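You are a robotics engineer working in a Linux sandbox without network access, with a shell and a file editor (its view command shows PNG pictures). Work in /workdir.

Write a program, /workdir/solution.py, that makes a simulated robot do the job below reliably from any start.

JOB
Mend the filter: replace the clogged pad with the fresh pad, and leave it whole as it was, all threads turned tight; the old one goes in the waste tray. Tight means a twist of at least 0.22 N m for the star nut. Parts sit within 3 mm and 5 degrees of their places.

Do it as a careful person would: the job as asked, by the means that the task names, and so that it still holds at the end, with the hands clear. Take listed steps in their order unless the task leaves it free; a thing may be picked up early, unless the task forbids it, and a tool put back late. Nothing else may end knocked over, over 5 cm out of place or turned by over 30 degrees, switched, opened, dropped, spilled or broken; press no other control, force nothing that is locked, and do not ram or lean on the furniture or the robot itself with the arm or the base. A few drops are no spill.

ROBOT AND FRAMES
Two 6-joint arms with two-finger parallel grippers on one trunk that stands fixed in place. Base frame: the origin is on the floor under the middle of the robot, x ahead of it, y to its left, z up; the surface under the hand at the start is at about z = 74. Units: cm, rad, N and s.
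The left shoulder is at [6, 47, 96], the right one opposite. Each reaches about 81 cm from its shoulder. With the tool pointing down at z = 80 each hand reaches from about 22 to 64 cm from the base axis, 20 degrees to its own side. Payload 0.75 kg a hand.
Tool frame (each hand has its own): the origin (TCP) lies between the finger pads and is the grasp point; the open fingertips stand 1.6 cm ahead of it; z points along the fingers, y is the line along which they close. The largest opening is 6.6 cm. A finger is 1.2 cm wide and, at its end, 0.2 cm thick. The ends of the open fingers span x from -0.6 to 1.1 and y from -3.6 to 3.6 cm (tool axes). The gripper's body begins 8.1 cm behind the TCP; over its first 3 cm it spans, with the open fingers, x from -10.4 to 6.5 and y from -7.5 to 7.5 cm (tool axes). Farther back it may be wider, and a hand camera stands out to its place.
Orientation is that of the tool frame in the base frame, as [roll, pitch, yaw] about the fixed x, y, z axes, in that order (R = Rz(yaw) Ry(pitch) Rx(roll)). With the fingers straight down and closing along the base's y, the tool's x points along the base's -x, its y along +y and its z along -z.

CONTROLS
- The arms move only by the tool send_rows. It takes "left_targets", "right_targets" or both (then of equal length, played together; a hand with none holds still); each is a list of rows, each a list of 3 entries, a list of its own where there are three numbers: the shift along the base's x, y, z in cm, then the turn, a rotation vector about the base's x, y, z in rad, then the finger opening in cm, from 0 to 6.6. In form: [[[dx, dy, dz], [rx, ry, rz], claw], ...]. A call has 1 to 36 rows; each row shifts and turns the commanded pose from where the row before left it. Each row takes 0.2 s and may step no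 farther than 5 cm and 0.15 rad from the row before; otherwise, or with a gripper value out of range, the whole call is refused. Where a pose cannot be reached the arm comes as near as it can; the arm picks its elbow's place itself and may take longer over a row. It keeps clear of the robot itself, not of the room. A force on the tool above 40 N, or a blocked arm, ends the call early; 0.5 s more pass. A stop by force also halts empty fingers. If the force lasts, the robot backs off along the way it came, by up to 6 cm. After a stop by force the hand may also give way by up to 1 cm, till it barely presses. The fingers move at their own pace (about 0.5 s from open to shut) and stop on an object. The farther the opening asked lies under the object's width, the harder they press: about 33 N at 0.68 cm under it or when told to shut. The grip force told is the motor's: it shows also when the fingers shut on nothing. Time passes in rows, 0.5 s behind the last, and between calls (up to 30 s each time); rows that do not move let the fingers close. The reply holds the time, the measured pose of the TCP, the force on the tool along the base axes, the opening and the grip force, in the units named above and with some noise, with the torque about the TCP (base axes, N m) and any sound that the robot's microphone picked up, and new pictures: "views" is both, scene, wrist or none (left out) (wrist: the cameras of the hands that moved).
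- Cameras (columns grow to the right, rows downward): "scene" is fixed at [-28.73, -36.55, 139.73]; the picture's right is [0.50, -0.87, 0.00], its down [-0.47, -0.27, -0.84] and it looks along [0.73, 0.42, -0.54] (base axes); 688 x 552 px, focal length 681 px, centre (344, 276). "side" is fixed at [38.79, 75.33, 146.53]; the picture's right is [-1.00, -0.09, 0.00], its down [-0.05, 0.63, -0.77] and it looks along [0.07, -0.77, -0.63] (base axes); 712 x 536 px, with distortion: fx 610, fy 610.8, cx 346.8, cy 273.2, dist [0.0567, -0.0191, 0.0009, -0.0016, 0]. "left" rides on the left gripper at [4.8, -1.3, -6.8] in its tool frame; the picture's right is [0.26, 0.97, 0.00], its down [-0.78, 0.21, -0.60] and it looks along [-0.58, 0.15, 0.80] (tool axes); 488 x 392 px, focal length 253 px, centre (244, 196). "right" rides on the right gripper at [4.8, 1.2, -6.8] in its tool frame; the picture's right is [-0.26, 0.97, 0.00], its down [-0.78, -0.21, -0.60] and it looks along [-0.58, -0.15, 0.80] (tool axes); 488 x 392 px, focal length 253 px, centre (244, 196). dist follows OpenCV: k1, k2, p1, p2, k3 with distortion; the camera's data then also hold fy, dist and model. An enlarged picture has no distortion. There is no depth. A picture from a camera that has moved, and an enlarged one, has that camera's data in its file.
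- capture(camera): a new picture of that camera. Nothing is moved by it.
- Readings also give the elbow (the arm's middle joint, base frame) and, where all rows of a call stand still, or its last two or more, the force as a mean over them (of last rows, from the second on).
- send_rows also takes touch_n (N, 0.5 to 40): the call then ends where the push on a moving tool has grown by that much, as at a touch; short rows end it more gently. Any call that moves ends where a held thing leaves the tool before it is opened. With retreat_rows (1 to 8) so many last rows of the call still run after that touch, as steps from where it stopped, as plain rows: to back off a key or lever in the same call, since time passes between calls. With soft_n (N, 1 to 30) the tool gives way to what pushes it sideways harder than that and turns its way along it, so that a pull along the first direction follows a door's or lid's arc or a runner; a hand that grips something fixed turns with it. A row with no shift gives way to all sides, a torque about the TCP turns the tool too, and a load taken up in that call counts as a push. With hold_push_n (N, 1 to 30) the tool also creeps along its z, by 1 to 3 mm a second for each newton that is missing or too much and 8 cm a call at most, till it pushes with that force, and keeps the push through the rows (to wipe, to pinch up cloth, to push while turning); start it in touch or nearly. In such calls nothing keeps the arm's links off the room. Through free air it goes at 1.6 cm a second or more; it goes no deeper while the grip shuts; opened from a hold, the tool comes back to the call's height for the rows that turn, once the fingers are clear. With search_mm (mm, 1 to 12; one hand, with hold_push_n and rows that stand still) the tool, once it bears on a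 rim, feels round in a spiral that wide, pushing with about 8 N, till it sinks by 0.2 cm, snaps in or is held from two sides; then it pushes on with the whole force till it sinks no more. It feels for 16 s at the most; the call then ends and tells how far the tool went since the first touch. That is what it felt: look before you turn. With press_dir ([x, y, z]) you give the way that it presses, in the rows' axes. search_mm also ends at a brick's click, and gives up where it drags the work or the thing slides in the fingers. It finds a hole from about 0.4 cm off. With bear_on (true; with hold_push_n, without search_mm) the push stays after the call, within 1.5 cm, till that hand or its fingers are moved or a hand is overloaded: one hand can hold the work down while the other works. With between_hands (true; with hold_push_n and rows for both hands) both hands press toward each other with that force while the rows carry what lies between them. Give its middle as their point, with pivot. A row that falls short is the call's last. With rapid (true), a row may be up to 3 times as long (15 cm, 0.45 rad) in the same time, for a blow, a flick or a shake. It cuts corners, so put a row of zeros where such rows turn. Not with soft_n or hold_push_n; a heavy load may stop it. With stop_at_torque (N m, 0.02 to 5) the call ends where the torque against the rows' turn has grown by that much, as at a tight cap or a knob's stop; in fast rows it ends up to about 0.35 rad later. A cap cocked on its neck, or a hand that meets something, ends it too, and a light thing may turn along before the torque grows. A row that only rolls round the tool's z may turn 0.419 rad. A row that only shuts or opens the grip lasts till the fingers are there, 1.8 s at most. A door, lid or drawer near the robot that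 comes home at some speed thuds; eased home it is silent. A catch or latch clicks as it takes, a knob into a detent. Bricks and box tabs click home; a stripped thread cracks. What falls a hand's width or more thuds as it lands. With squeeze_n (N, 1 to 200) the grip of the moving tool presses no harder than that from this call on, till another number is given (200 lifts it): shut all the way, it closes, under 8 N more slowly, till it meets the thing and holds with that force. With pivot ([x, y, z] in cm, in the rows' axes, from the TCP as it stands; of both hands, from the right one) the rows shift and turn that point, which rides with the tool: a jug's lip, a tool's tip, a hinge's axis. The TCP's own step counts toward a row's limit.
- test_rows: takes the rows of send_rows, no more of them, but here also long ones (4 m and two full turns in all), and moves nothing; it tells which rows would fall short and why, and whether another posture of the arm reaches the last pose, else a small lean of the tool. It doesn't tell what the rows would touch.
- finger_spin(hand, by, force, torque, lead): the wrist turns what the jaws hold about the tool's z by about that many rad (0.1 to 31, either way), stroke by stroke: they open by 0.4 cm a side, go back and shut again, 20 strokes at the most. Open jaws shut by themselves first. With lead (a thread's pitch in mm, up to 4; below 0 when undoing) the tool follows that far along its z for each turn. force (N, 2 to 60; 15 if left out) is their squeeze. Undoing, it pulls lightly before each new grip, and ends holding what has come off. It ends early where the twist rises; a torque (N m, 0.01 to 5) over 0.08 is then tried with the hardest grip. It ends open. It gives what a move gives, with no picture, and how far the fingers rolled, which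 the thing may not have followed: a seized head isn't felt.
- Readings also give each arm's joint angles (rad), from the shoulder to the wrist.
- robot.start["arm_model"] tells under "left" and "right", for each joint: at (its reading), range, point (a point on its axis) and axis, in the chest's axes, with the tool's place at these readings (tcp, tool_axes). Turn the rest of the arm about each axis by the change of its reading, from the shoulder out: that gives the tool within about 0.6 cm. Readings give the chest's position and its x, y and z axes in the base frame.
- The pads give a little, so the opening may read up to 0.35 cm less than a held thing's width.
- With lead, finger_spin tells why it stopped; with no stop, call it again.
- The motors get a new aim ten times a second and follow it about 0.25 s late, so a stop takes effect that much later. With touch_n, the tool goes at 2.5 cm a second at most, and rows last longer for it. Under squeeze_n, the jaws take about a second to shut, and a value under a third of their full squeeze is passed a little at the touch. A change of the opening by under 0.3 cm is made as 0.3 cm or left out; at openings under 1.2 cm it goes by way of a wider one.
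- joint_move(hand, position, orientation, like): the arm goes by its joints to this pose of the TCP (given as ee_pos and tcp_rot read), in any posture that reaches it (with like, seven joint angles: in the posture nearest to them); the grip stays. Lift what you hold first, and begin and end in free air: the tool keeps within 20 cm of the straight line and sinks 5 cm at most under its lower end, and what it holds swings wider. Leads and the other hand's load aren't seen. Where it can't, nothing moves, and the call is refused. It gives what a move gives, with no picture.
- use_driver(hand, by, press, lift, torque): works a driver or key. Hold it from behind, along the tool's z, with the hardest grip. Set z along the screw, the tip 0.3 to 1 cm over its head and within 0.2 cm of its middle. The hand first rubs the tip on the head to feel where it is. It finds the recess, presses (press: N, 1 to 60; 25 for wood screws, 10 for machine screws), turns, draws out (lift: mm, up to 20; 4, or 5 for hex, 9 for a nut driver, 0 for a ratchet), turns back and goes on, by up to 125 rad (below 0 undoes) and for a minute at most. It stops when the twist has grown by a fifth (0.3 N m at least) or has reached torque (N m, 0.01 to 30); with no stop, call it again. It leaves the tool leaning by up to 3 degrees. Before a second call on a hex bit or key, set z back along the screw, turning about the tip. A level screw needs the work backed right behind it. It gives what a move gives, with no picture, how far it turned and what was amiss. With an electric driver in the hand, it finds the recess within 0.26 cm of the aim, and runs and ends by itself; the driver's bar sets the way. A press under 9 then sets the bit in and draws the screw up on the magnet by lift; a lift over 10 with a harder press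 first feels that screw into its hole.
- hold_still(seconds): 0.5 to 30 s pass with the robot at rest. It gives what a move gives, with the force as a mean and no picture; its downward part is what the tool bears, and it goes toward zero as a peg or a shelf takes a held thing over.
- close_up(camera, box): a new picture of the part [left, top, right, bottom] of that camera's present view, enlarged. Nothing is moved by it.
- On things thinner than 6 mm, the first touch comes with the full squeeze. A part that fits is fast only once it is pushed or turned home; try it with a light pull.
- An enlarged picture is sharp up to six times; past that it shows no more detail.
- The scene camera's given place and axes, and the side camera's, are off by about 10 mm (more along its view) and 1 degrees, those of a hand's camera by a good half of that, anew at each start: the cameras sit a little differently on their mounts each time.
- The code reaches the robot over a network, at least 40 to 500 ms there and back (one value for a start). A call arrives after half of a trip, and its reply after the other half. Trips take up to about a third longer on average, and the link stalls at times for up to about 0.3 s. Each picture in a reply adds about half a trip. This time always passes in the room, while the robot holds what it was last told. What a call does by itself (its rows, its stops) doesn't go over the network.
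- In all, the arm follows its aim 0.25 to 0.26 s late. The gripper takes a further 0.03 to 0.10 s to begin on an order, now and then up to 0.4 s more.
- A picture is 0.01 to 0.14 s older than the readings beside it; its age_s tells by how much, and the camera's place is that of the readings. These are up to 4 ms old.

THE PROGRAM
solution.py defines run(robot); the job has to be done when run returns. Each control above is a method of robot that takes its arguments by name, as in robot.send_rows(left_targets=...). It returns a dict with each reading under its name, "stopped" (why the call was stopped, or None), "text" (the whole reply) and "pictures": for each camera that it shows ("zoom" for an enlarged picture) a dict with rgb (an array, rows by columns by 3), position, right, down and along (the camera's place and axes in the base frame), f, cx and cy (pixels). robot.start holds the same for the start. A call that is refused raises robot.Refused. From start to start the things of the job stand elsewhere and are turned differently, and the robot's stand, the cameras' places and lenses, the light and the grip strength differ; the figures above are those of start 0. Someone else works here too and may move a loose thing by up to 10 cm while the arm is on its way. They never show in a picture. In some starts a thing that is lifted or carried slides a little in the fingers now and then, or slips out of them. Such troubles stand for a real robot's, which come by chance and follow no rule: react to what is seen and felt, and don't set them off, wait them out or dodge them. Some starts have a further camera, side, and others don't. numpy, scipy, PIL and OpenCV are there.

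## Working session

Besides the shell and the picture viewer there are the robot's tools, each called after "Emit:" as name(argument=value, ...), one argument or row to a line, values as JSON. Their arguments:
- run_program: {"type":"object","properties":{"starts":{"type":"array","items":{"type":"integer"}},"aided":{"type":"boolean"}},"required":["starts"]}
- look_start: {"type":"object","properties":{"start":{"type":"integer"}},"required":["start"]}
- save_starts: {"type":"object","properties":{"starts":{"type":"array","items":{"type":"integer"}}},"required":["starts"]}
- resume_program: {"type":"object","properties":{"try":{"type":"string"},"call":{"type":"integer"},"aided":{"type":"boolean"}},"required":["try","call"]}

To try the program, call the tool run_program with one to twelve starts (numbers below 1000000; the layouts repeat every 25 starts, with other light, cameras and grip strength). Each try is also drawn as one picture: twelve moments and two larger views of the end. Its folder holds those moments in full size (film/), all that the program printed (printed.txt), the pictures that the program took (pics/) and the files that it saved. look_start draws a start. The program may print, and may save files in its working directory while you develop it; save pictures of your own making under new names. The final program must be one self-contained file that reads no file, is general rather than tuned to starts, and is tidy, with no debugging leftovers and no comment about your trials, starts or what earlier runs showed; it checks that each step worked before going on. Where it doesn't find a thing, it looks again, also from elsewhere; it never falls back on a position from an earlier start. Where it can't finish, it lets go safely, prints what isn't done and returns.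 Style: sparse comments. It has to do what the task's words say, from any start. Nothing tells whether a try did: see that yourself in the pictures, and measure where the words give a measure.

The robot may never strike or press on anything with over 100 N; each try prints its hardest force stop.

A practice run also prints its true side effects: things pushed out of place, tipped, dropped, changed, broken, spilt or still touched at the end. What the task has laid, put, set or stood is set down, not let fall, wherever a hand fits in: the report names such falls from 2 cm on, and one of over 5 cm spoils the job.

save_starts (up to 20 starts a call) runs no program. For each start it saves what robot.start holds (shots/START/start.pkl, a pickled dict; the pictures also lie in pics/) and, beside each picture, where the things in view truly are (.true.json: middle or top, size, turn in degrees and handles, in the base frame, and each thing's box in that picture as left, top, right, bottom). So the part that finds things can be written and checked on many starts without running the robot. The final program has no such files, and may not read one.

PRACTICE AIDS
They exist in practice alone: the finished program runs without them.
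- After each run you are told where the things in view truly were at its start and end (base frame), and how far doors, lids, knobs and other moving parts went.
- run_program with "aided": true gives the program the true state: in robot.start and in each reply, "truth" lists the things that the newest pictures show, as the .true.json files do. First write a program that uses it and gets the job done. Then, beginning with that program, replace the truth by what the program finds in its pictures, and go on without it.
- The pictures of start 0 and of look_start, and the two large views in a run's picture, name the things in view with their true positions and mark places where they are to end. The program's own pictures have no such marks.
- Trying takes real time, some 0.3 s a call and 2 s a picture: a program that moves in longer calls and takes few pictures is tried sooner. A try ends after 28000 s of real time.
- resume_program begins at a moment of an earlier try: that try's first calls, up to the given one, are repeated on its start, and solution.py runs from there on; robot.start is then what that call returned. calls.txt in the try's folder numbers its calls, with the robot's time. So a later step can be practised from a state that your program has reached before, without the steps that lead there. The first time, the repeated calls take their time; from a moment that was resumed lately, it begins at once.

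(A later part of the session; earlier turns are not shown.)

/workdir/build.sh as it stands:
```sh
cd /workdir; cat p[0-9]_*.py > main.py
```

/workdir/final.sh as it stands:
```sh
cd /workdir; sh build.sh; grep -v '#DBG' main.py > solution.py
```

```bash
cd /workdir && cat mont.py && cat seq.py && cat devjob.py | head -150 && cat devsol.py && cat tr.py
```

```text
import cv2,glob,numpy as np,sys
def mont(ims,cols=3,h=392,out='/workdir/pics/a.png'):
    ims=[cv2.resize(i,None,fx=h/i.shape[0],fy=h/i.shape[0],interpolation=cv2.INTER_AREA if h<i.shape[0] else cv2.INTER_CUBIC) for i in ims]
    rows=[np.hstack(ims[i:i+cols]) for i in range(0,len(ims),cols)]
    w=max(r.shape[1] for r in rows)
    cv2.imwrite(out,np.vstack([np.pad(r,((0,0),(0,w-r.shape[1]),(0,0))) for r in rows]))
if __name__=='__main__':
    fs=sys.argv[3:];ims=[]
    for f in fs:
        i=cv2.imread(f);cv2.putText(i,f.split('/')[-1][:-4],(5,18),0,0.55,(255,0,255),1);ims.append(i)
    mont(ims,int(sys.argv[1]),int(sys.argv[2]))
"""seq.py RUN : where recoveries were (picture numbers)"""
import sys,glob,os
d=sys.argv[1]
calls=[l.split() for l in open(f'runs/{d}/calls.txt') if l[0].isdigit()]
pics=sorted((int(os.path.basename(p).split('_')[0]),os.path.basename(p)[:-4]) for p in glob.glob(f'runs/{d}/pics/*.png'))
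pics=[p for p in pics if p[0]>0];k=0;out=[]
for c in calls:
    if c[3] in('capture','close_up'):
        if k<len(pics):out.append((c[0],c[1],pics[k][1]))
        k+=1
    if c[3]=='joint_move':out.append((c[0],c[1],'JM'))
for i,o in enumerate(out):
    if o[2]=='JM' and i>3 and out[i+1 if i+1<len(out) else i][2]=='JM' and out[i-1][2]!='JM':
        print('recover at call',o[0],o[1],'before:',[x[2] for x in out[i-4:i]],'after:',[x[2] for x in out[i+2:i+9]])
import main
from main import *
from dev import *
import traceback,sys
STATE={}
_fit=main.fit
def logged_fit(views,shape,guess,spread,trials=120):
    f=_fit(views,shape,guess,spread,trials);robot=STATE['robot'];fr=sys._getframe(1);names=[];part=None
    while fr and len(names)<2:
        n=fr.f_code.co_name
        if n=='fit':part=fr.f_locals['self']
        elif n[0]!='<' and n not in('w','best_fit'):names.append(n)
        fr=fr.f_back
    tag=names[0]+' '+(part.name if part else '-');view=views[-1]
    d=step_between(guess,f.pose);ok=part is None or part.matches(view,f.pose)
    if len(views)>1 and f.quality<.5:return f
    robot.fits.append((tag,max(i for i,l in enumerate(robot.log) if l[0]=='capture' and l[1]['camera']!='scene'),view.camera,view.tool,np.packbits(view.clear),shape,guess,f.pose,f.quality))
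    print('  fit#%d c%d %s q%.2f s%.0f v%.2f'%(len(robot.fits),len(robot.log),tag,f.quality,f.support,f.share),(d[:3]/DEG).round(1),d[3:].round(2),'' if ok else 'TINT',*([f.pose[:3,3].round(1),'tilt %.0f'%(tilt_of(f.pose)/DEG)] if len(views)>1 else []))
    return f
class Dev(Job):
    def recover(s):
        print('   !! c%d'%len(s.robot.log),[r['stopped'] for n,k,r in s.robot.log if n=='send_rows'][-1],[l for n,k,r in s.robot.log[-3:] for l in r['text'].split('\n') if 'ound' in l or 'reach' in l])
        for x in s.robot.capture(camera='scene').get('truth',[]):
            if 'centre' in x and 'leaf' not in x['name']:print('      ',x['name'],x['centre'],x['yaw'],x['tilt'])
        Job.recover(s)
    def fallen_guesses(s,views,part,centre):
        seen=[[x for x in r.get('truth',[]) if x['name']==part.name] for n,k,r in s.robot.log[-8:] if n=='capture']
        s.robot.surveys.append(dict(call=len(s.robot.log),views=[(v.rgb,v.f,v.centre,v.camera,np.packbits(v.clear)) for v in views],name=part.name,centre=centre,foot=s.foot.pose,stack=[s.things.index(p) for p in s.stack],lost=[s.things.index(p) for p in s.lost],index=s.things.index(part),poses=[p.pose for p in s.things],truth=sum(seen,[])))
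        return Job.fallen_guesses(s,views,part,centre)
    def survey(s,arm,part,place,again=True):
        r=Job.survey(s,arm,part,place,again)
        print('   survey#%d ->'%len(s.robot.surveys),r,apply(part.pose,(0,0,part.size[2]/2)).round(1),'tilt %.0f'%(tilt_of(part.pose)/DEG),'stack' if part in s.stack else '',{str((x['centre'],x['tilt'])) for x in s.robot.surveys[-1]['truth']})
        return r
def traced(cls):
    for n in ('pick','lift','put','thread','unscrew','screw_down','calibrate','bring_near','find','sight_studs','recover','discard','turn_up','drag_clear','survey','give_up'):
        if not hasattr(cls,n):continue
        def w(s,*a,_f=getattr(cls,n),_n=n,**k):
            print(_n,'c%d'%len(s.robot.log),*[getattr(x,'name',getattr(x,'hand',x[:3,3].round(1) if isinstance(x,np.ndarray) and x.ndim==2 else '')) for x in a])
            s.robot.stage(s,_n)
            return _f(s,*a,**k)
        setattr(cls,n,w)
traced(Dev)
def go(robot,cls,slip=(0,0)):
    import io,contextlib
    robot=Proxy(robot,slip);robot.fits=[];robot.surveys=[];out=io.StringIO();STATE['robot']=robot;main.fit=logged_fit;main.Job=cls
    try:
        with contextlib.redirect_stdout(out):
            try: main.run(robot)
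            except Exception: print('Crash',traceback.format_exc()[-900:])
    finally:
        main.Job=Job
        open('trace.txt','w').write(out.getvalue())
        print(' | '.join(l.replace('Trying again: the ','').replace(' slipped out of the fingers',' slip')[:45] for l in out.getvalue().split('\n') if l[:1].isupper() or 'Error' in l)[-330:])
        robot.dump();pickle.dump(robot.fits,open('fits.pkl','wb'));pickle.dump(robot.surveys,open('surveys.pkl','wb'))
def seeded(stack,discarded,run):
    class S(Dev):
        def __init__(s,robot):
            st0=pickle.load(open('/workdir/runs/%s/log.pkl'%run,'rb'))[0]
            robot.start={**st0,**robot.hold_still(seconds=.5),'pictures':{c:robot.capture(camera=c)['pictures'][c] for c in('left','right')}}
            robot.start['truth']=[]
            Dev.__init__(s,robot);T={}
            for x in robot.start.get('truth',[])+sum((robot.capture(camera=c).get('truth',[]) for c in('scene','left','right')),[]):
                if 'centre' in x:T[x['name'],tuple(np.round(x['centre']))if x['name']=='star nut' else 0]=x
            nuts=list(s.nuts);f=T['filter foot',0];s.foot.pose=upright(*f['centre'][:2],f['yaw']*DEG);st=[]
            for (n,_),x in T.items():
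                P=upright(*x['centre'][:2],x['yaw']*DEG)
                if n=='star nut':
                    p=min(nuts,key=lambda p:apart(s.foot.pose@p.seat,P));nuts.remove(p)
                    if apart(s.foot.pose@p.seat,P)<.5:st.append(p)
                    elif x['tilt']>5:s.lost.append(p)
                else:p=next((p for p in s.things if p.name==n),None)
                if p:p.pose=P
            s.restack(st+[p for p in s.things if p.name.split()[0] in stack])
            s.lost=[s.foot]+[p for p in s.lost if p.round or p.pose is None];s.discarded=discarded;s.within_reach=True
            if discarded:
                for p in (s.tray,s.clogged):
                    if p.pose is None:p.pose=upright(57,-20,0)
                s.lost=[p for p in s.lost if p is not s.tray]
        def step(s):
            s.n=getattr(s,'n',0)+1
            return s.n<=STATE['steps'] and Dev.step(s)
    return S
import sys; sys.path.insert(0,'/workdir')
from devjob import *
def run(robot): go(robot,Dev)
import sys,lg
st,log=lg.load(sys.argv[1]);name=sys.argv[2];last=None
a,b=(int(sys.argv[3]),int(sys.argv[4])) if len(sys.argv)>3 else (0,9999)
for i,(n,k,r) in enumerate(log):
    t=[(x['centre'],x['yaw'],x['tilt']) for x in r.get('truth',[]) if x['name'].startswith(name)]
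    if t and t!=last and a<=i<b: print(i,k.get('camera',''),*t)
    if t:last=t
```

```bash
cd /workdir && cat p6_handle.py
```

```text
# ---------------------------------------------------------------- handling

HAND = np.array([(x, y, -8.1) for x in np.linspace(-10.4, 6.5, 7) for y in np.linspace(-7.5, 7.5, 6)]
                + [(x, y, -5.9) for x in (4, 5.7) for y in (-2, 0, 2)]
                + [(FINGER_X + k * (0.5 + 0.3 * t), side * (3.55 + 0.47 * t), TIP - t)
                   for t in (0, 1.5, 3, 4.5, 6) for k in (-1, 1) for side in (-1, 1)])
WORKSPACE = (57.0, 60.0)
LEANS = (-40 * DEG, 50 * DEG)
SWING = 2.7
NUT_CLAW = 5.2
BARRED = 100


class Handler(Bench):
    """Chooses grips and places, and carries parts."""

    def __init__(self, robot):
        super().__init__(robot)
        self.missed = []

    def obstacles(self, *ignored):
        found = [(np.eye(4), STAND)]
        if not any(thing is self.foot or thing in self.stack for thing in ignored):
            found.append((self.foot.pose, box(LENGTH + 1, 5.8, 0, 12.0)))
        return found + [(thing.pose, thing.solid) for thing in self.lying() if thing not in ignored]

    def strain(self, arm, tool, obstacles):
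        """How unwelcome a tool pose is for its reach, room, earlier misses and wrist angles."""
        points = apply(tool, HAND)
        room = min(distance_to(points, T, solid) for T, solid in obstacles)
        misses = sum(norm(step_between(T, tool) * (3, 3, 3, 1, 1, 1)) < 1.2 for T in self.missed)
        bend, twist = arm.bend(tool), abs(arm.twist(tool))
        return (2 * max(arm.stretch(tool) - EASY_REACH, 0) ** 2 + 4 * max(2.0 - room, 0) ** 2 + 2 * misses
                + 30 * max(abs(bend - 1.25) - 0.8, 0) + 0.2 * twist + BARRED * (twist > SWING))

    def strains(self, arm, part, T, obstacles):
        """The strain of each grip (rows) and turn (columns) on the part at T."""
        return np.array([[awkward + self.strain(arm, T @ R @ grip, obstacles) for R in part.turns()]
                         for awkward, grip in part.grips])

    def checked_strains(self, arm, part, T, obstacles):
        """Bars awkward grips on the filter, and those that the robot refuses near its stand."""
        strains = self.strains(arm, part, T, obstacles)
        for k, j in np.argwhere(strains < BARRED):
            awkward, grip = part.grips[k]
            tool = arm.leaned(T @ part.turns()[j] @ grip)
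            if T[2, 3] > TABLE + 3 and awkward > 1.5:
                strains[k, j] += BARRED
            elif distance_to(apply(tool, HAND), np.eye(4), STAND) < 3 and not arm.reaches(tool):
                strains[k, j] += BARRED
        return strains

    def taking(self, arm, part):
        return self.checked_strains(arm, part, part.pose, self.obstacles(part))

    def giving(self, arm, part, place, into):
        return self.checked_strains(arm, part, place, self.obstacles(into, *[part] * (part not in self.stack)))

    def best_grip(self, arm, part, place, into):
        """(strain, grip, end pose) of the easiest way for this arm to take the part to a place."""
        here, there = self.taking(arm, part), self.giving(arm, part, place, into)
        total = here[:, :, None] + there[:, None, :]
        if into is self.foot and part in self.plates:
            total += 3 * (1 - np.eye(2))  # a plate goes back the same way round
        k, first, last = np.unravel_index(total.argmin(), total.shape)
        turns = part.turns()
        return total.min(), turns[first] @ part.grips[k][1], place @ turns[last] @ inv(turns[first])

    def free_spot(self, part, legs):
        """(strain, place) of the handiest place on the bare table for these (arm, strain of each grip) legs."""
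        obstacles, arms = self.obstacles(*[part] * (part not in self.stack)), [arm for arm, _ in legs]
        outline = np.vstack([rectangle(part.size[0], part.size[1] + 2, 0)[::2, :3], (0, 0, 0)])
        spots = []
        for x, y in np.mgrid[24:55:2, -58:59:2].reshape(2, -1).T:
            stretch = {arm: arm.stretch(shift(x, y, TABLE + 2) @ DOWN) for arm in self.arms}
            if max(stretch[arm] for arm in arms) > EASY_REACH + 12:
                continue
            cost = 0.1 * apart(shift(x, y), self.foot.pose) + 0.15 * max(32 - x, 0)
            cost += 0.3 * sum(max(s - 55 if arm in arms else 70 - s, 0) for arm, s in stretch.items())
            for yaw in np.arange(0, np.pi, np.pi / (1 if part.round else 2 if len(arms) == 1 else 6)):
                T = upright(x, y, yaw)
                points = apply(T, outline)
                room = min(distance_to(points, P, solid) for P, solid in obstacles)
                if room > 1.5 and (np.abs(points[:, :2]) < WORKSPACE).all():
                    spots.append((cost + 0.6 * max(3 - room, 0), T))
        if not spots:
            raise Trouble(f'there is no room for the {part.name}')
        best = (np.inf,)
        for cost, T in sorted(spots, key=lambda spot: spot[0])[:400]:
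            if cost + sum(np.min(other_end) for _, other_end in legs) > best[0]:
                break
            strain = sum((other_end + self.strains(arm, part, T, obstacles).min(1)).min() for arm, other_end in legs)
            best = min(best, (cost + strain, strain, T), key=lambda spot: spot[0])
        return best[1:]

    def reach_round(self, arm, part, tool, depth):
        """Lowers the open fingers round a part to this pose, after a last look from depth above."""
        self.missed.append(tool)
        before, back = part.pose, UP if part.round else part.pose[:3, 2]
        arm.travel(arm.leaned(shift(*back * (depth + 0.3)) @ tool),
                   claw=NUT_CLAW if part.round and part in self.stack else OPEN)
        self.sight(arm.look(), part, (0.7, 0.7, 1.5, 0.25, 0.25, 0.15))
        moved = part.pose @ inv(before)
        if part.round:
            moved = shift(*apply(part.pose, UP * KNOB_MIDDLE) - apply(before, UP * KNOB_MIDDLE))
        goal = arm.leaned(moved @ tool)
        arm.settle(shift(*back * depth) @ goal, 0.15, 0.45, 0.8, 4)
        arm.move(goal, speed=0.6)
        arm.settle(goal, 0.35, 0.3, 0.18, 2)
        if arm.miss(goal)[0][2] < -0.55:
            raise Mishap(f'the fingers did not get round the {part.name}')

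    def grasp(self, arm, part):
        arm.fingers(0)
        held = inv(arm.tool) @ part.pose
        if not -0.5 < arm.gap - part.size[np.abs(held[1, :3]).argmax()] < 0.2:
            raise Mishap(f'the fingers did not close on the {part.name}')
        arm.load, arm.held, arm.held_gap, self.missed = part, held, arm.gap, []
        arm.relax()

    def lift(self, arm):
        part = arm.load
        if part in self.stack:
            arm.rise(self.foot.pose[2, 3] + STUD_TOP + 1.5 - part.pose[2, 3], 1.0)
            self.unstack(part)
        else:
            under = STAND[1, 0] + 2.5 - apply(part.pose, part.hull)[:, 0].min()
            if under > 0:
                arm.move(shift(z=0.8) @ arm.tool, shift(under, 0, 0.8) @ arm.tool, speed=1.0)
            arm.rise(2.0, 1.0)
        self.sight_load(arm)

    def pick(self, arm, part, place, into=None):
        """Picks a part up in the way that suits a place, and returns the pose it is to have there."""
        self.locate(arm, part)
        _, grip, place = self.best_grip(arm, part, place, into)
        self.reach_round(arm, part, part.pose @ grip, part.size[2] + 0.4)
        self.grasp(arm, part)
        self.lift(arm)
        return place

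    def release(self, arm):
        part, arm.load = arm.load, None
        part.pose = levelled(arm.tool @ arm.held)
        arm.relax()
        arm.fingers(NUT_CLAW if part.round else OPEN)

    def put(self, arm, place, into=None, blind=False):
        part = arm.load

        def goal(height):
            T = arm.leaned(place @ inv(arm.held))
            return shift(z=height + part.lowest(place) - part.lowest(T @ arm.held)) @ T

        arm.travel(goal(4.0))
        if not blind:
            self.sight_load(arm, into)
        arm.settle(goal(4.0), 0.3, 1.0, 1.0, 3)
        arm.move(goal(-0.3), speed=0.8)
        if not blind and arm.miss(goal(0))[0][2] < -0.7:
            raise Mishap(f'something lies in the way of the {part.name}')
        self.release(arm)
        arm.rise(4.0)

    def put_aside(self, arm, blind=False):
        """Lays the load on a free spot, as nearly upright as the hand can lean."""
        lean = np.clip(np.arctan2(-arm.held[0, 2], -arm.held[2, 2]), *LEANS)
        resting = pose((spin(y=lean) @ DOWN @ arm.held)[:3, :3])
        resting = shift(z=-arm.load.lowest(resting)) @ resting
        as_held = replace(arm.load, grips=[(0, resting @ inv(arm.held))])
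        _, spot = self.free_spot(as_held, [(arm, 0)])
        R = as_held.turns()[self.strains(arm, as_held, spot, self.obstacles()).argmin()]
        self.put(arm, spot @ R @ resting, blind=blind)

    def set_aside(self, part):
        if part in self.stack:
            part.pose = self.foot.pose @ part.seat
        arm, strains = self.taker_of(part)
        self.put(arm, self.pick(arm, part, self.free_spot(part, [(arm, strains)])[1]))

    def turn_up(self, nut):
        """Turns a fallen nut toward upright, about the line between the fingers."""
        top, obstacles, options = nut.pose[:3, 2], self.obstacles(nut), []
        on_filter = nut.lowest(nut.pose) > TABLE + 3
        step = 30 if abs(top[2]) > 0.9 else 90 if on_filter and abs(top[2]) < 0.3 else 180
        for yaw in np.arctan2(top[1], top[0]) + np.arange(0, 360, step) * DEG:
            tilt = np.arctan2(top[:2] @ heading(yaw), top[2])
            for lean in np.linspace(*LEANS, 10):
                tool = shift(*apply(nut.pose, UP * KNOB_MIDDLE)) @ spin(z=yaw) @ spin(y=lean) @ fingertips(0, -0.5)
                cost = 8 * abs(lean - tilt - np.clip(lean - tilt, *LEANS)) + abs(lean - tilt / 2)
                if on_filter:
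                    cost = 20 * abs(tool[:3, 1] @ self.foot.pose[:3, 0]) + abs(lean)  # between barb and stud
                options += [(cost + self.strain(arm, tool, obstacles) + 3 * (arm is not self.main), arm, tool)
                            for arm in self.arms]
        for _, arm, tool in sorted(options, key=lambda option: option[0])[:20]:
            if arm.reaches(arm.leaned(tool)):
                break
        else:
            raise Trouble('a star nut lies out of reach')
        self.prepare(arm)
        self.use(arm)
        self.reach_round(arm, nut, tool, 3.4)
        self.grasp(arm, nut)
        self.lift(arm)
        self.put_aside(arm)
        self.lose(nut)

    def drag_clear(self, part):
        """Slides a plate that is hard to get round to a better place, with the fingertips pressed on its top."""
        obstacles, ways = self.obstacles(part), []
        outline = rectangle(*part.size[:2], 0)[:, :3]
        for way in (length * heading(k * DEG) for length in (4, 7, 10) for k in range(0, 360, 30)):
            swept = np.vstack([apply(shift(*way * t) @ part.pose, outline) for t in (0.4, 0.7, 1)])
            if min(distance_to(swept, *obstacle) for obstacle in obstacles[1:]) > 0.3:
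                strain = min(self.strains(arm, part, shift(*way) @ part.pose, obstacles).min() for arm in self.arms)
                ways.append((strain + 0.3 * norm(way), way))
        presses = replace(part, grips=[(abs(lean), spin(z=np.pi / 2) @ fingertips(0, part.size[2], lean))
                                       for lean in (0, 0.3, -0.3, 0.6, -0.6)])
        strains = np.array([self.checked_strains(arm, presses, part.pose, obstacles) for arm in self.arms])
        if not ways or strains.min() > BARRED:
            raise Trouble(f'the {part.name} lies out of reach')
        way = min(ways, key=lambda option: option[0])[1]
        hand, k, j = np.unravel_index(strains.argmin(), strains.shape)
        arm, self.missed = self.arms[hand], []
        self.locate(arm, part)
        before, tool = part.pose, part.pose @ part.turns()[j] @ presses.grips[k][1]
        arm.travel(arm.leaned(shift(z=3) @ tool), claw=OPEN)
        arm.move(arm.leaned(shift(z=0.5) @ tool), speed=0.6)
        arm.send([(arm.command, OPEN)] * 8 + arm.rows_to([shift(*way) @ arm.tool], 0.6, OPEN),
                 hold_push_n=4, press_dir=[0, 0, -1])
        arm.retreat(CRUISE)
        part.pose = shift(*way) @ before
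        self.locate(arm, part)
        if apart(before, part.pose) < 1:
            raise Mishap(f'the {part.name} does not slide')

    def taker_of(self, part):
        """The arm that picks the part up most easily, and the strain of each grip."""
        arms = [self.main] if part in self.stack else self.arms
        return min(((arm, self.taking(arm, part).min(1)) for arm in arms),
                   key=lambda leg: leg[1].min() - (leg[0] is self.main))

    def arm_for(self, part, place, into, arms):
        """The one of these arms that takes the part to a place; None if it first had to be moved elsewhere."""
        direct = {arm: self.best_grip(arm, part, place, into)[0] for arm in arms
                  if arm is self.main or part not in self.stack}
        arm = min(direct, key=direct.get)
        if direct[arm] < 4:
            return arm
        first = self.taker_of(part)
        if first[1].min() + 5 * len(self.missed) > 25 and not part.round and part not in self.stack:
            self.drag_clear(part)
            return None
        last = min(((other, self.giving(other, part, place, into).min(1)) for other in arms),
                   key=lambda leg: leg[1].min())
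        strain, spot = self.free_spot(part, [first, last])
        if direct[arm] < strain + 3 or apart(spot, part.pose) < 2 and not self.missed:
            return arm
        self.put(first[0], self.pick(first[0], part, spot))
        return None
```

```bash
cd /workdir && cat p3_arm.py
```

```text
# ---------------------------------------------------------------- arms

JOINTS = [0, 1, 3, 4, 5, 6]
FRICTION = np.array([4.5, 12.0, 8.0, 2.5, 2.0, 5.0]) / 1000
SAG = np.array([0.0, -17.0, -12.0, 0.0, 2.0, 0.0]) / 1000
REACH = 60.2
CRUISE = TABLE + 16.0
FINGER_X = 0.3
FINGER = ((0.5, 1.65, 0.0, 0.25), (1.9, -3.0, 0.15, 2.4), (2.3, -4.5, 0.2, 3.0), (2.3, -6.0, 0.2, 3.0))
FINGER_CORNER = (0.8, 0.0, 1.5)
STAND = box(30, 200, 0, TABLE + 9.6, x=3.5)
OVERHANG = np.array([(x, y, TABLE + z) for x in (-10, 17.3) for y in range(-70, 71, 2) for z in (1.5, 9.5)])


class Arm:
    """One arm. Poses are true ones: the joint readings corrected by the calibrated offsets."""

    def __init__(self, robot, hand):
        self.robot, self.hand = robot, hand
        model, chest = robot.start['arm_model'][hand], np.array(robot.start['chest position'])
        self.home = np.array(model['at'])[JOINTS]
        self.points = np.array(model['point'])[JOINTS] + chest
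        self.axes = np.array(model['axis'])[JOINTS]
        self.axes /= norm(self.axes)[:, None]
        self.rest = pose(Rotation.from_matrix(np.array(model['tool_axes']).T).as_matrix(), model['tcp'] + chest)
        self.shoulder = self.points[1]
        self.wrist = apply(inv(self.rest), self.points[4])
        self.offsets, self.mount_error = np.zeros(6), np.zeros(6)
        self.sightings, self.finger_marks, self.calibrated = [], [], False
        self.claw, self.load, self.held, self.held_gap = OPEN, None, None, None
        self.take(robot.start)
        self.mount = inv(self.read) @ View(robot.start['pictures'][hand]).camera
        self.command, self.goal, self.slack, self.bias = self.read, None, np.zeros(6), SAG
        self.reset_command()

    def forward(self, q, jacobian=False):
        T, axes, points = np.eye(4), [], []
        for axis, point, angle in zip(self.axes, self.points, q - self.home):
            axes.append(T[:3, :3] @ axis)
            points.append(apply(T, point))
            R = turn(axis * angle)
            T = T @ pose(R, point - R @ point)
        T = T @ self.rest
        if not jacobian:
            return T
        return T, np.hstack([np.cross(axes, T[:3, 3] - points), axes]).T

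    def inverse(self, goal, q):
        for _ in range(60):
            T, J = self.forward(q, True)
            miss = np.r_[goal[:3, 3] - T[:3, 3], turn_vector(goal[:3, :3] @ T[:3, :3].T)]
            if np.abs(miss).max() < 1e-4:
                break
            dq = np.linalg.solve(J.T @ J + 1e-4 * np.eye(6), J.T @ miss)
            q = q + dq * min(1, 0.3 / np.abs(dq).max())
            q[2] = max(q[2], 0.24)
        return q

    def take(self, reply):
        self.reply = reply
        self.read = pose(Rotation.from_euler('xyz', reply[self.hand + '_tcp_rot']).as_matrix(),
                         reply[self.hand + '_ee_pos'])
        self.q = self.inverse(self.read, np.array(reply[self.hand + '_joint angles'])[JOINTS])
        self.gap = reply[self.hand + '_finger_gap']

    @property
    def tool(self):
        return self.forward(self.q + self.offsets)

    def stretch(self, T):
        """From shoulder to wrist; a low wrist counts for more, as the shoulder nears its end stop."""
        way = apply(T, self.wrist) - self.shoulder
        return max(norm(way), norm(way) / np.cos(max(10 * DEG - np.arcsin(way[2] / norm(way)), 0)) - 0.4)

    def bend(self, T):
        """About the wrist's downward bend at T; near zero the forearm swings round."""
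        way = apply(T, self.wrist) - self.shoulder
        forearm = np.arcsin(way[2] / norm(way)) - np.arccos(min(norm(way) / REACH, 1))
        return forearm - np.arctan2(T[2, 2], T[:2, 2] @ way[:2] / norm(way[:2]))

    def leaned(self, T, reach=REACH, pivot=None):
        """T leaned about its TCP, or a pivot, by as little as brings it within reach."""
        axis = np.cross(T[:3, 3] - self.shoulder, UP)
        about = pose(p=T[:3, 3] if pivot is None else pivot)
        for angle in np.arange(0, 45, 0.5) * DEG:
            leaning = about @ spin(*axis / norm(axis) * angle) @ inv(about) @ T
            if self.stretch(leaning) <= reach:
                break
        return leaning

    def bearing(self, T):
        """The direction from T back to the shoulder."""
        x, y = self.shoulder[:2] - T[:2, 3]
        return np.arctan2(y, x)

    def twist(self, T):
        """About the wrist's angle at T, clockwise from above."""
        return wrap(self.bearing(T) - yaw_of(T))

    def over(self, point, twist=0.0):
        T = pose(p=point)
        return T @ spin(z=self.bearing(T) - twist) @ DOWN

    # -- motion

    def reset_command(self):
        """Gives the arm a known command, as rows are relative and a stop changes it. For free air only."""
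        command = self.forward(self.q + SAG)
        angles = Rotation.from_matrix(command[:3, :3]).as_euler('xyz')
        try:
            self.take(self.robot.joint_move(hand=self.hand, position=command[:3, 3].tolist(),
                                            orientation=angles.tolist(), like=self.reply[self.hand + '_joint angles']))
        except self.robot.Refused:
            return
        self.command, self.goal, self.slack, self.bias = command, None, np.zeros(6), SAG

    def targets(self, rows):
        befores = [self.command] + [T for T, _ in rows]
        return {self.hand + '_targets': [[(T[:3, 3] - before[:3, 3]).tolist(),
                                          turn_vector(T[:3, :3] @ before[:3, :3].T).tolist(), float(claw)]
                                         for before, (T, claw) in zip(befores, rows)]}

    def send(self, rows, **options):
        """Plays (command pose, claw) rows; returns whether they all ran."""
        self.goal = None
        for first in range(0, len(rows), 36):
            batch = rows[first:first + 36]
            self.take(self.robot.send_rows(**self.targets(batch), **options))
            self.command, self.claw = batch[-1]
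            halted = self.reply['stopped'] or 'out of reach' in self.reply['text']
            if halted:
                self.command, self.slack = self.read, np.zeros(6)
            if self.load and not self.holds():
                raise Mishap(f'the {self.load.name} slipped out of the fingers')
            if halted:
                return False
        return True

    def rows_to(self, goals, speed, claw):
        """Rows along straight lines through goals, with each joint's friction added in its direction of travel."""
        rows, q, T, last = [], self.q + self.offsets, self.tool, self.command
        for goal in goals:
            change = goal[:3, 3] - T[:3, 3]
            tilt = np.cross(T[:3, 2], goal[:3, 2])
            tilt *= np.arcsin(min(norm(tilt), 1)) / max(norm(tilt), 1e-9)
            roll = turn_vector((turn(tilt) @ T[:3, :3]).T @ goal[:3, :3])[2]
            wanted = self.twist(goal) - self.twist(T) + wrap(self.bearing(T) - self.bearing(goal))
            roll = wanted + wrap(roll - wanted)
            n = int(max(norm(change) / speed, (abs(roll) + norm(tilt)) / 0.12)) + 1
            for t in np.arange(1, n + 1) / n:
                between = pose(turn(tilt * t) @ T[:3, :3] @ turn(UP * roll * t), T[:3, 3] + change * t)
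                before, q = q, self.inverse(self.leaned(between, REACH + 0.25), q)
                self.slack = np.clip(self.slack + (q - before) / 0.001, -1, 1)
                aim = self.forward(q - self.offsets + self.bias + FRICTION * self.slack)
                jump = step_between(last, aim)
                parts = int(max(norm(jump[:3]) / 0.145, norm(jump[3:]) / 4.8)) + 1
                rows += [(nudge(last, jump * k / parts), claw) for k in range(1, parts + 1)]
                last = aim
            rows += rows[-1:] * 2
            T = goal
        return rows

    def move(self, *goals, speed=3.0, claw=None):
        if not self.send(self.rows_to(goals, speed, self.claw if claw is None else claw)):
            raise Mishap(f'the {self.hand} arm was stopped')
        self.goal = goals[-1]

    def route(self, goal):
        """The way to goal over everything on the table."""
        return [shift(z=CRUISE - T[2, 3]) @ T for T in (self.tool, goal) if T[2, 3] < CRUISE] + [goal]

    def travel(self, goal, claw=None):
        self.move(*self.route(goal), claw=claw)

    def reaches(self, goal):
        """Asks the robot whether it can go to goal, once the other arm is out of the way."""
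        slack = self.slack
        rows = self.rows_to(self.route(goal), 4.5, OPEN)
        self.slack = slack
        answer = self.robot.test_rows(**self.targets(rows[::-4][::-1]))['text']
        return 'short' not in answer or 'other arm' in answer

    def rise(self, height, speed=2.0):
        self.move(shift(z=height) @ self.tool, speed=speed)

    def retreat(self, height):
        """Goes up to this height, nearer to the shoulder where straight up is out of reach."""
        for back in (0, 2, 4):
            goal = shift(*back * heading(self.bearing(self.tool)), max(height - self.tool[2, 3], 0.5)) @ self.tool
            if self.send(self.rows_to([goal], 2.0, self.claw)):
                break
        self.reset_command()

    def miss(self, goal):
        return goal[:3, 3] - self.tool[:3, 3], norm(step_between(self.tool, goal)[:3])

    def settle(self, goal, sideways, below, above, tries):
        """Corrects a pose in free air until the readings agree with it; its height may be off by below or above."""
        for _ in range(tries):
            error, angle = self.miss(goal)
            height_ok = -above < error[2] < below
            if norm(error[:2]) < sideways and height_ok and angle < 8 * DEG * sideways:
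                break
            if self.goal is not None:
                lag = self.inverse(self.goal, self.q + self.offsets) - self.q - self.offsets
                self.bias = np.clip(self.bias + 0.6 * np.clip(lag, -0.02, 0.02), SAG - 0.04, SAG + 0.04)
            self.move(shift(z=-np.clip(error[2] + 0.04, -above / 2, below)) @ goal if height_ok else goal)

    def holds(self):
        return self.claw == 0 and self.gap > self.held_gap - 0.6

    def fingers(self, claw):
        self.send([(self.command, claw)] * 2)

    def relax(self):
        """Takes the strain off a hand that something holds in place."""
        self.slack = np.zeros(6)
        self.send([(self.forward(self.q + self.bias), self.claw)])

    def roll(self, angle, rise=0.0, step=0.4, **options):
        n = int(abs(angle) / step) + 1
        return self.send([(shift(z=rise * k / n) @ self.command @ spin(z=angle * k / n), self.claw)
                          for k in range(1, n + 1)], **options)

    # -- camera

    def camera_at(self, q, offsets, mount_error):
        return self.forward(q + offsets) @ nudge(self.mount, mount_error)

    def look(self):
        view = View(self.robot.capture(camera=self.hand)['pictures'][self.hand])
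        view.q = self.inverse(view.camera @ inv(self.mount), self.q)
        view.camera = self.camera_at(view.q, self.offsets, self.mount_error)
        view.tool = self.forward(view.q + self.offsets)
        for side in (-1, 1):
            for pair in zip(FINGER, FINGER[1:]):
                view.cover(apply(view.tool, [(FINGER_X + k * half, side * (self.gap / 2 + y), z)
                                             for half, z, *ys in pair for y in ys for k in (-1, 1)]))
        ahead = apply(inv(view.camera), OVERHANG)[:, 2] > 2
        if ahead.any() and not self.load:
            view.cover(OVERHANG[ahead])
        return view

    def mark_fingers(self, views):
        """Notes where the open fingertips' corners appear: the fingers alone are dark in all the pictures."""
        view, grey = views[0], np.max([view.log.max(2) for view in views], 0)
        for side in (-1, 1):
            corner = np.array(FINGER_CORNER) + (0, side * self.gap / 2, 0)
            expected = view.pixels(apply(view.tool, corner))
            low = np.maximum(expected - 52, 0).astype(int)
            patch = grey[low[1]:low[1] + 104, low[0]:low[0] + 104]
            dark, bright = np.percentile(patch, (1, 70))
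            count, labels, stats, _ = cv2.connectedComponentsWithStats(np.uint8(patch < 0.3 * dark + 0.7 * bright))
            if bright - dark < 0.6 or count < 2:
                continue
            pixels = np.argwhere(labels == 1 + stats[1:, 4].argmax())[:, ::-1] + low
            outward = view.pixels(apply(view.tool, corner + (0.6, -side * 0.3, 0.6))) - expected
            found = pixels[np.argsort(pixels @ outward)[-2:]].mean(0)
            if norm(found - expected) < 48:
                self.finger_marks.append((corner, (found - view.centre) / view.f))

    def calibrate(self, landmark):
        """Solves joint offsets, camera mount and the pose of the upright landmark from its sightings."""
        x = np.r_[self.offsets, self.mount_error, 0.0, landmark[:2, 3], yaw_of(landmark)]
        spread = np.r_[np.array([1, 1, 1.2, 2, 1.5, 5, 0.5, 0.5, 0.5]) * DEG, 0.4, 0.4, 0.4, 0.15]

        def residuals(x):
            out = [x[:13] / spread / 2]
            for q, seen, root in self.sightings:
                there = self.camera_at(q, x[:6], x[6:12]) @ seen
                out.append(root @ step_between(there, upright(*x[13:], TABLE + x[12])) / 2)
            for corner, ray in self.finger_marks:
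                p = apply(inv(nudge(self.mount, x[6:12])), corner)
                out.append((p[:2] / p[2] - ray) / 0.006)
            return np.concatenate(out)

        for loss in ('soft_l1', 'cauchy'):
            x = least_squares(residuals, x, loss=loss, x_scale='jac', max_nfev=12).x
        self.offsets, self.mount_error = x[:6], x[6:12]
        misfits = norm(residuals(x)[13:13 + 6 * len(self.sightings)].reshape(-1, 6))
        return upright(*x[13:], TABLE + x[12]), misfits

    def note(self, view, found):
        floor = np.diag(np.array([0.15 * DEG] * 3 + [0.04] * 3) ** 2)
        covariance = np.linalg.inv(found.information + np.eye(6) * 1e-2) + floor
        root = np.linalg.cholesky(np.linalg.inv(covariance)).T
        self.sightings.append((view.q, inv(view.camera) @ found.pose, root))
```

```bash
cd /workdir && python seq.py 034_start112; ls runs/034_start112/pics/*.png | sed 's#.*/##; s#.png##' | tr '\n' ' ' | cut -c1-2500
```

```text
recover at call 363 694.1 before: ['394_left', '404_left', '407_left', '409_left'] after: ['415_left', '417_left', '419_left', '422_left', '424_left', '426_left', '480_left']
recover at call 885 1481.2 before: ['JM', '924_left', '926_left', '930_left'] after: []
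000_left 000_right 000_scene 000_side 006_scene 008_left 011_left 013_left 017_left 019_left 022_left 025_left 028_scene 030_left 033_left 036_scene 039_right 041_right 044_right 048_left 050_left 053_left 058_left 067_left 078_left 087_left 097_left 107_left 116_left 127_left 135_left 137_left 144_left 147_left 151_left 159_left 168_left 177_left 186_left 196_left 205_left 214_left 222_left 224_left 231_left 233_left 239_left 241_left 247_left 249_left 256_left 258_left 265_left 291_left 296_left 299_left 305_left 307_left 314_left 316_left 322_left 324_left 330_left 332_left 339_right 342_right 344_right 346_right 348_right 350_right 353_right 355_right 357_right 359_right 366_right 369_right 375_right 377_right 380_left 382_left 384_left 390_left 392_left 394_left 404_left 407_left 409_left 415_left 417_left 419_left 422_left 424_left 426_left 480_left 488_left 532_left 535_left 558_left 565_left 568_left 570_left 606_left 608_left 634_left 640_left 642_left 644_left 654_left 656_left 658_left 664_left 667_left 669_left 679_left 681_left 683_left 689_left 691_left 693_left 703_left 705_left 707_left 713_left 715_left 717_left 726_left 736_left 743_left 752_left 760_left 769_left 778_left 789_left 808_left 810_left 812_left 818_left 820_left 822_left 831_left 840_left 847_left 854_left 863_left 872_left 880_left 889_left 907_left 909_left 913_left 924_left 926_left 930_left 
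```

```bash
cd /workdir && P=runs/034_start112/pics; python mont.py 3 470 $P/305_left.png $P/307_left.png $P/314_left.png $P/316_left.png $P/407_left.png $P/409_left.png $P/415_left.png $P/422_left.png $P/424_left.png
```

```text
(no output)
```

View /workdir/pics/a.png

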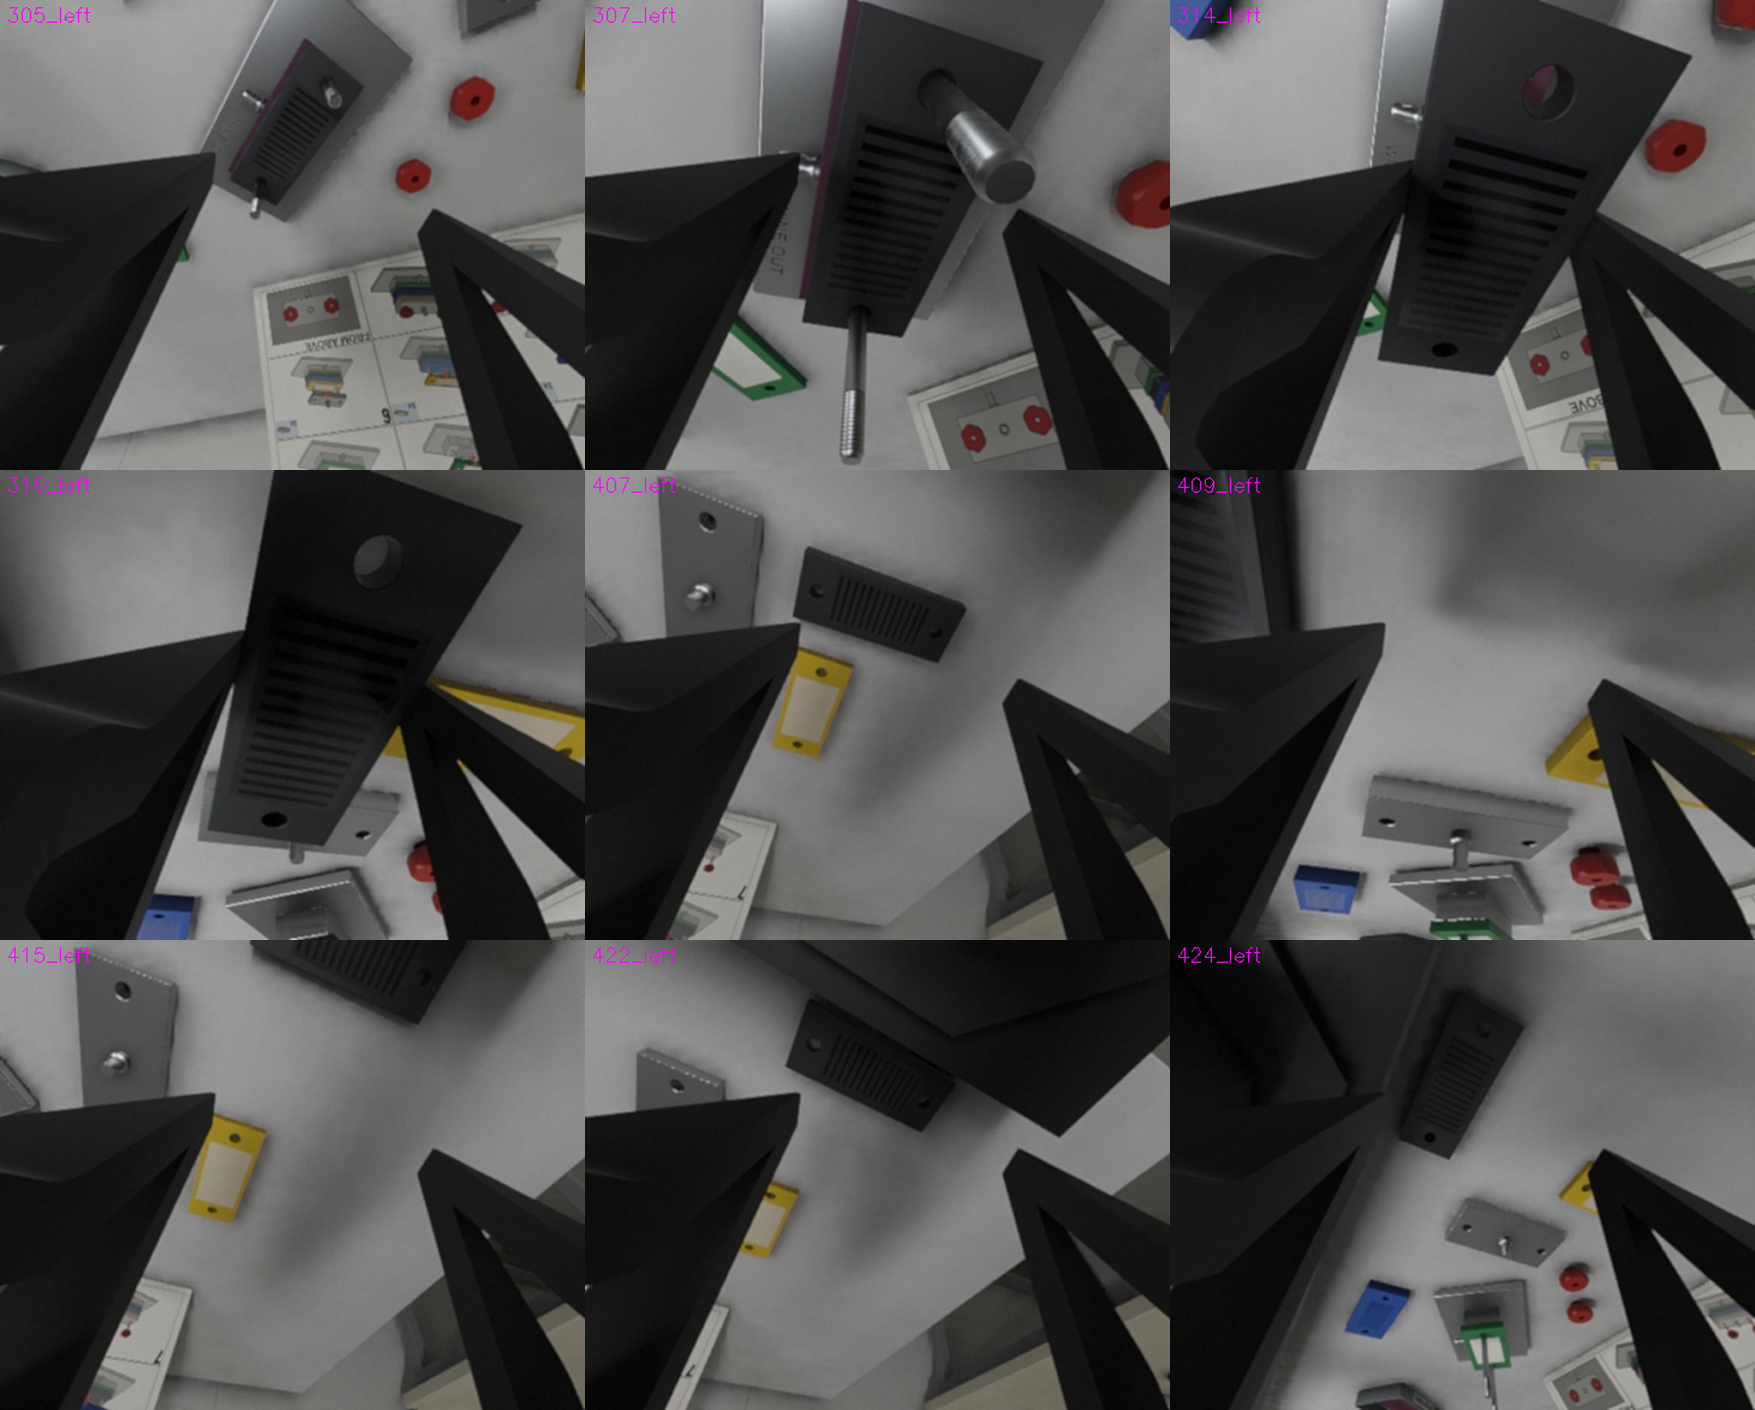

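```bash
cd /workdir && sh build.sh && cp devsol.py solution.py && cat dev.py | head -80
```

```text
import pickle,numpy as np,cv2,time
np.set_printoptions(precision=2,suppress=True,linewidth=200)
class Proxy:
    def __init__(s,r,slip=(0,0)):
        s.r=r;s.start=r.start;s.Refused=r.Refused;s.log=[];s.slip=slip;s.left=None;s.rng=np.random.default_rng(int(abs(sum(r.start['left_ee_pos'])+sum(r.start['right_ee_pos']))*1000));s.job=None;s.calm=0
    def stage(s,job,n):
        s.job=job
        if n=='lift':
            part=[a.load for a in job.arms if a.load][0];s.left=None;s.calm-=1
            if s.calm<=0 and s.rng.random()<s.slip[part.round]:s.left=int(s.rng.integers(3,60));s.calm=3
    def __getattr__(s,n):
        def f(**k):
            arm=s.job and next((a for a in s.job.arms if a.load),None)
            if n=='send_rows' and s.left is not None and arm and k[arm.hand+'_targets'][0][2]==0:
                key=arm.hand+'_targets';rows=k[key]
                if s.left<len(rows):
                    z=[0,0,0];k={key:(rows[:s.left]+[[a,b,6.6] for a,b,c in rows[s.left:s.left+2]])[-36:]};s.left=None
                    s.log.append((n,k,s.r.send_rows(**k)));k={key:[[z,z,6.6]]*2+[[z,z,0]]*4}
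                    rep=dict(s.r.send_rows(**k),stopped='INJECTED');s.log.append((n,k,rep));return rep
                s.left-=len(rows)
            elif n=='send_rows':s.left=None
            rep=getattr(s.r,n)(**k);s.log.append((n,k,rep));return rep
        return f
    def dump(s): pickle.dump((s.start,s.log),open('log.pkl','wb'))
    def truth(s,*names):
        t=s.capture(camera='scene').get('truth',[])
        return [(x['name'][:6],x.get('centre'),x['yaw'],x.get('tilt')) for x in t if x['name'].startswith(names)]
    def off(s,name):
        t=s.capture(camera='scene').get('truth',[]);f=[x for x in t if x['name']=='filter foot'];p=[x for x in t if x['name']==name]
        if not f or not p:return None
        f=f[0];p=max(p,key=lambda x:x['centre'][2]);c=np.array(f['centre'][:2])
        if name=='star nut':
            h=4.8*np.array([np.cos(np.radians(f['yaw'])),np.sin(np.radians(f['yaw']))]);c=min((c+h,c-h),key=lambda c:np.linalg.norm(c-p['centre'][:2]))
        return (c-p['centre'][:2]).round(2),(f['yaw']-p['yaw']+90)%180-90,p['foot_top_z'][0]
def draw(v,shape,T,k=2,img=None,col=(0,255,255)):
    from main import apply,inv
    if img is None:
        img=cv2.resize(v.rgb[...,::-1],None,fx=k,fy=k,interpolation=cv2.INTER_CUBIC)
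        m=cv2.resize(v.clear,None,fx=k,fy=k,interpolation=cv2.INTER_NEAREST)==0;img[m,0]=img[m,0]//2+60
    P,_=shape.seen_from(apply(inv(T),v.camera[:3,3]))
    for u in v.pixels(apply(T,P)):
        if np.abs(u).max()<5000: cv2.circle(img,tuple(((u+.5)*k-.5).round().astype(int)),2,col,-1)
    return img
```

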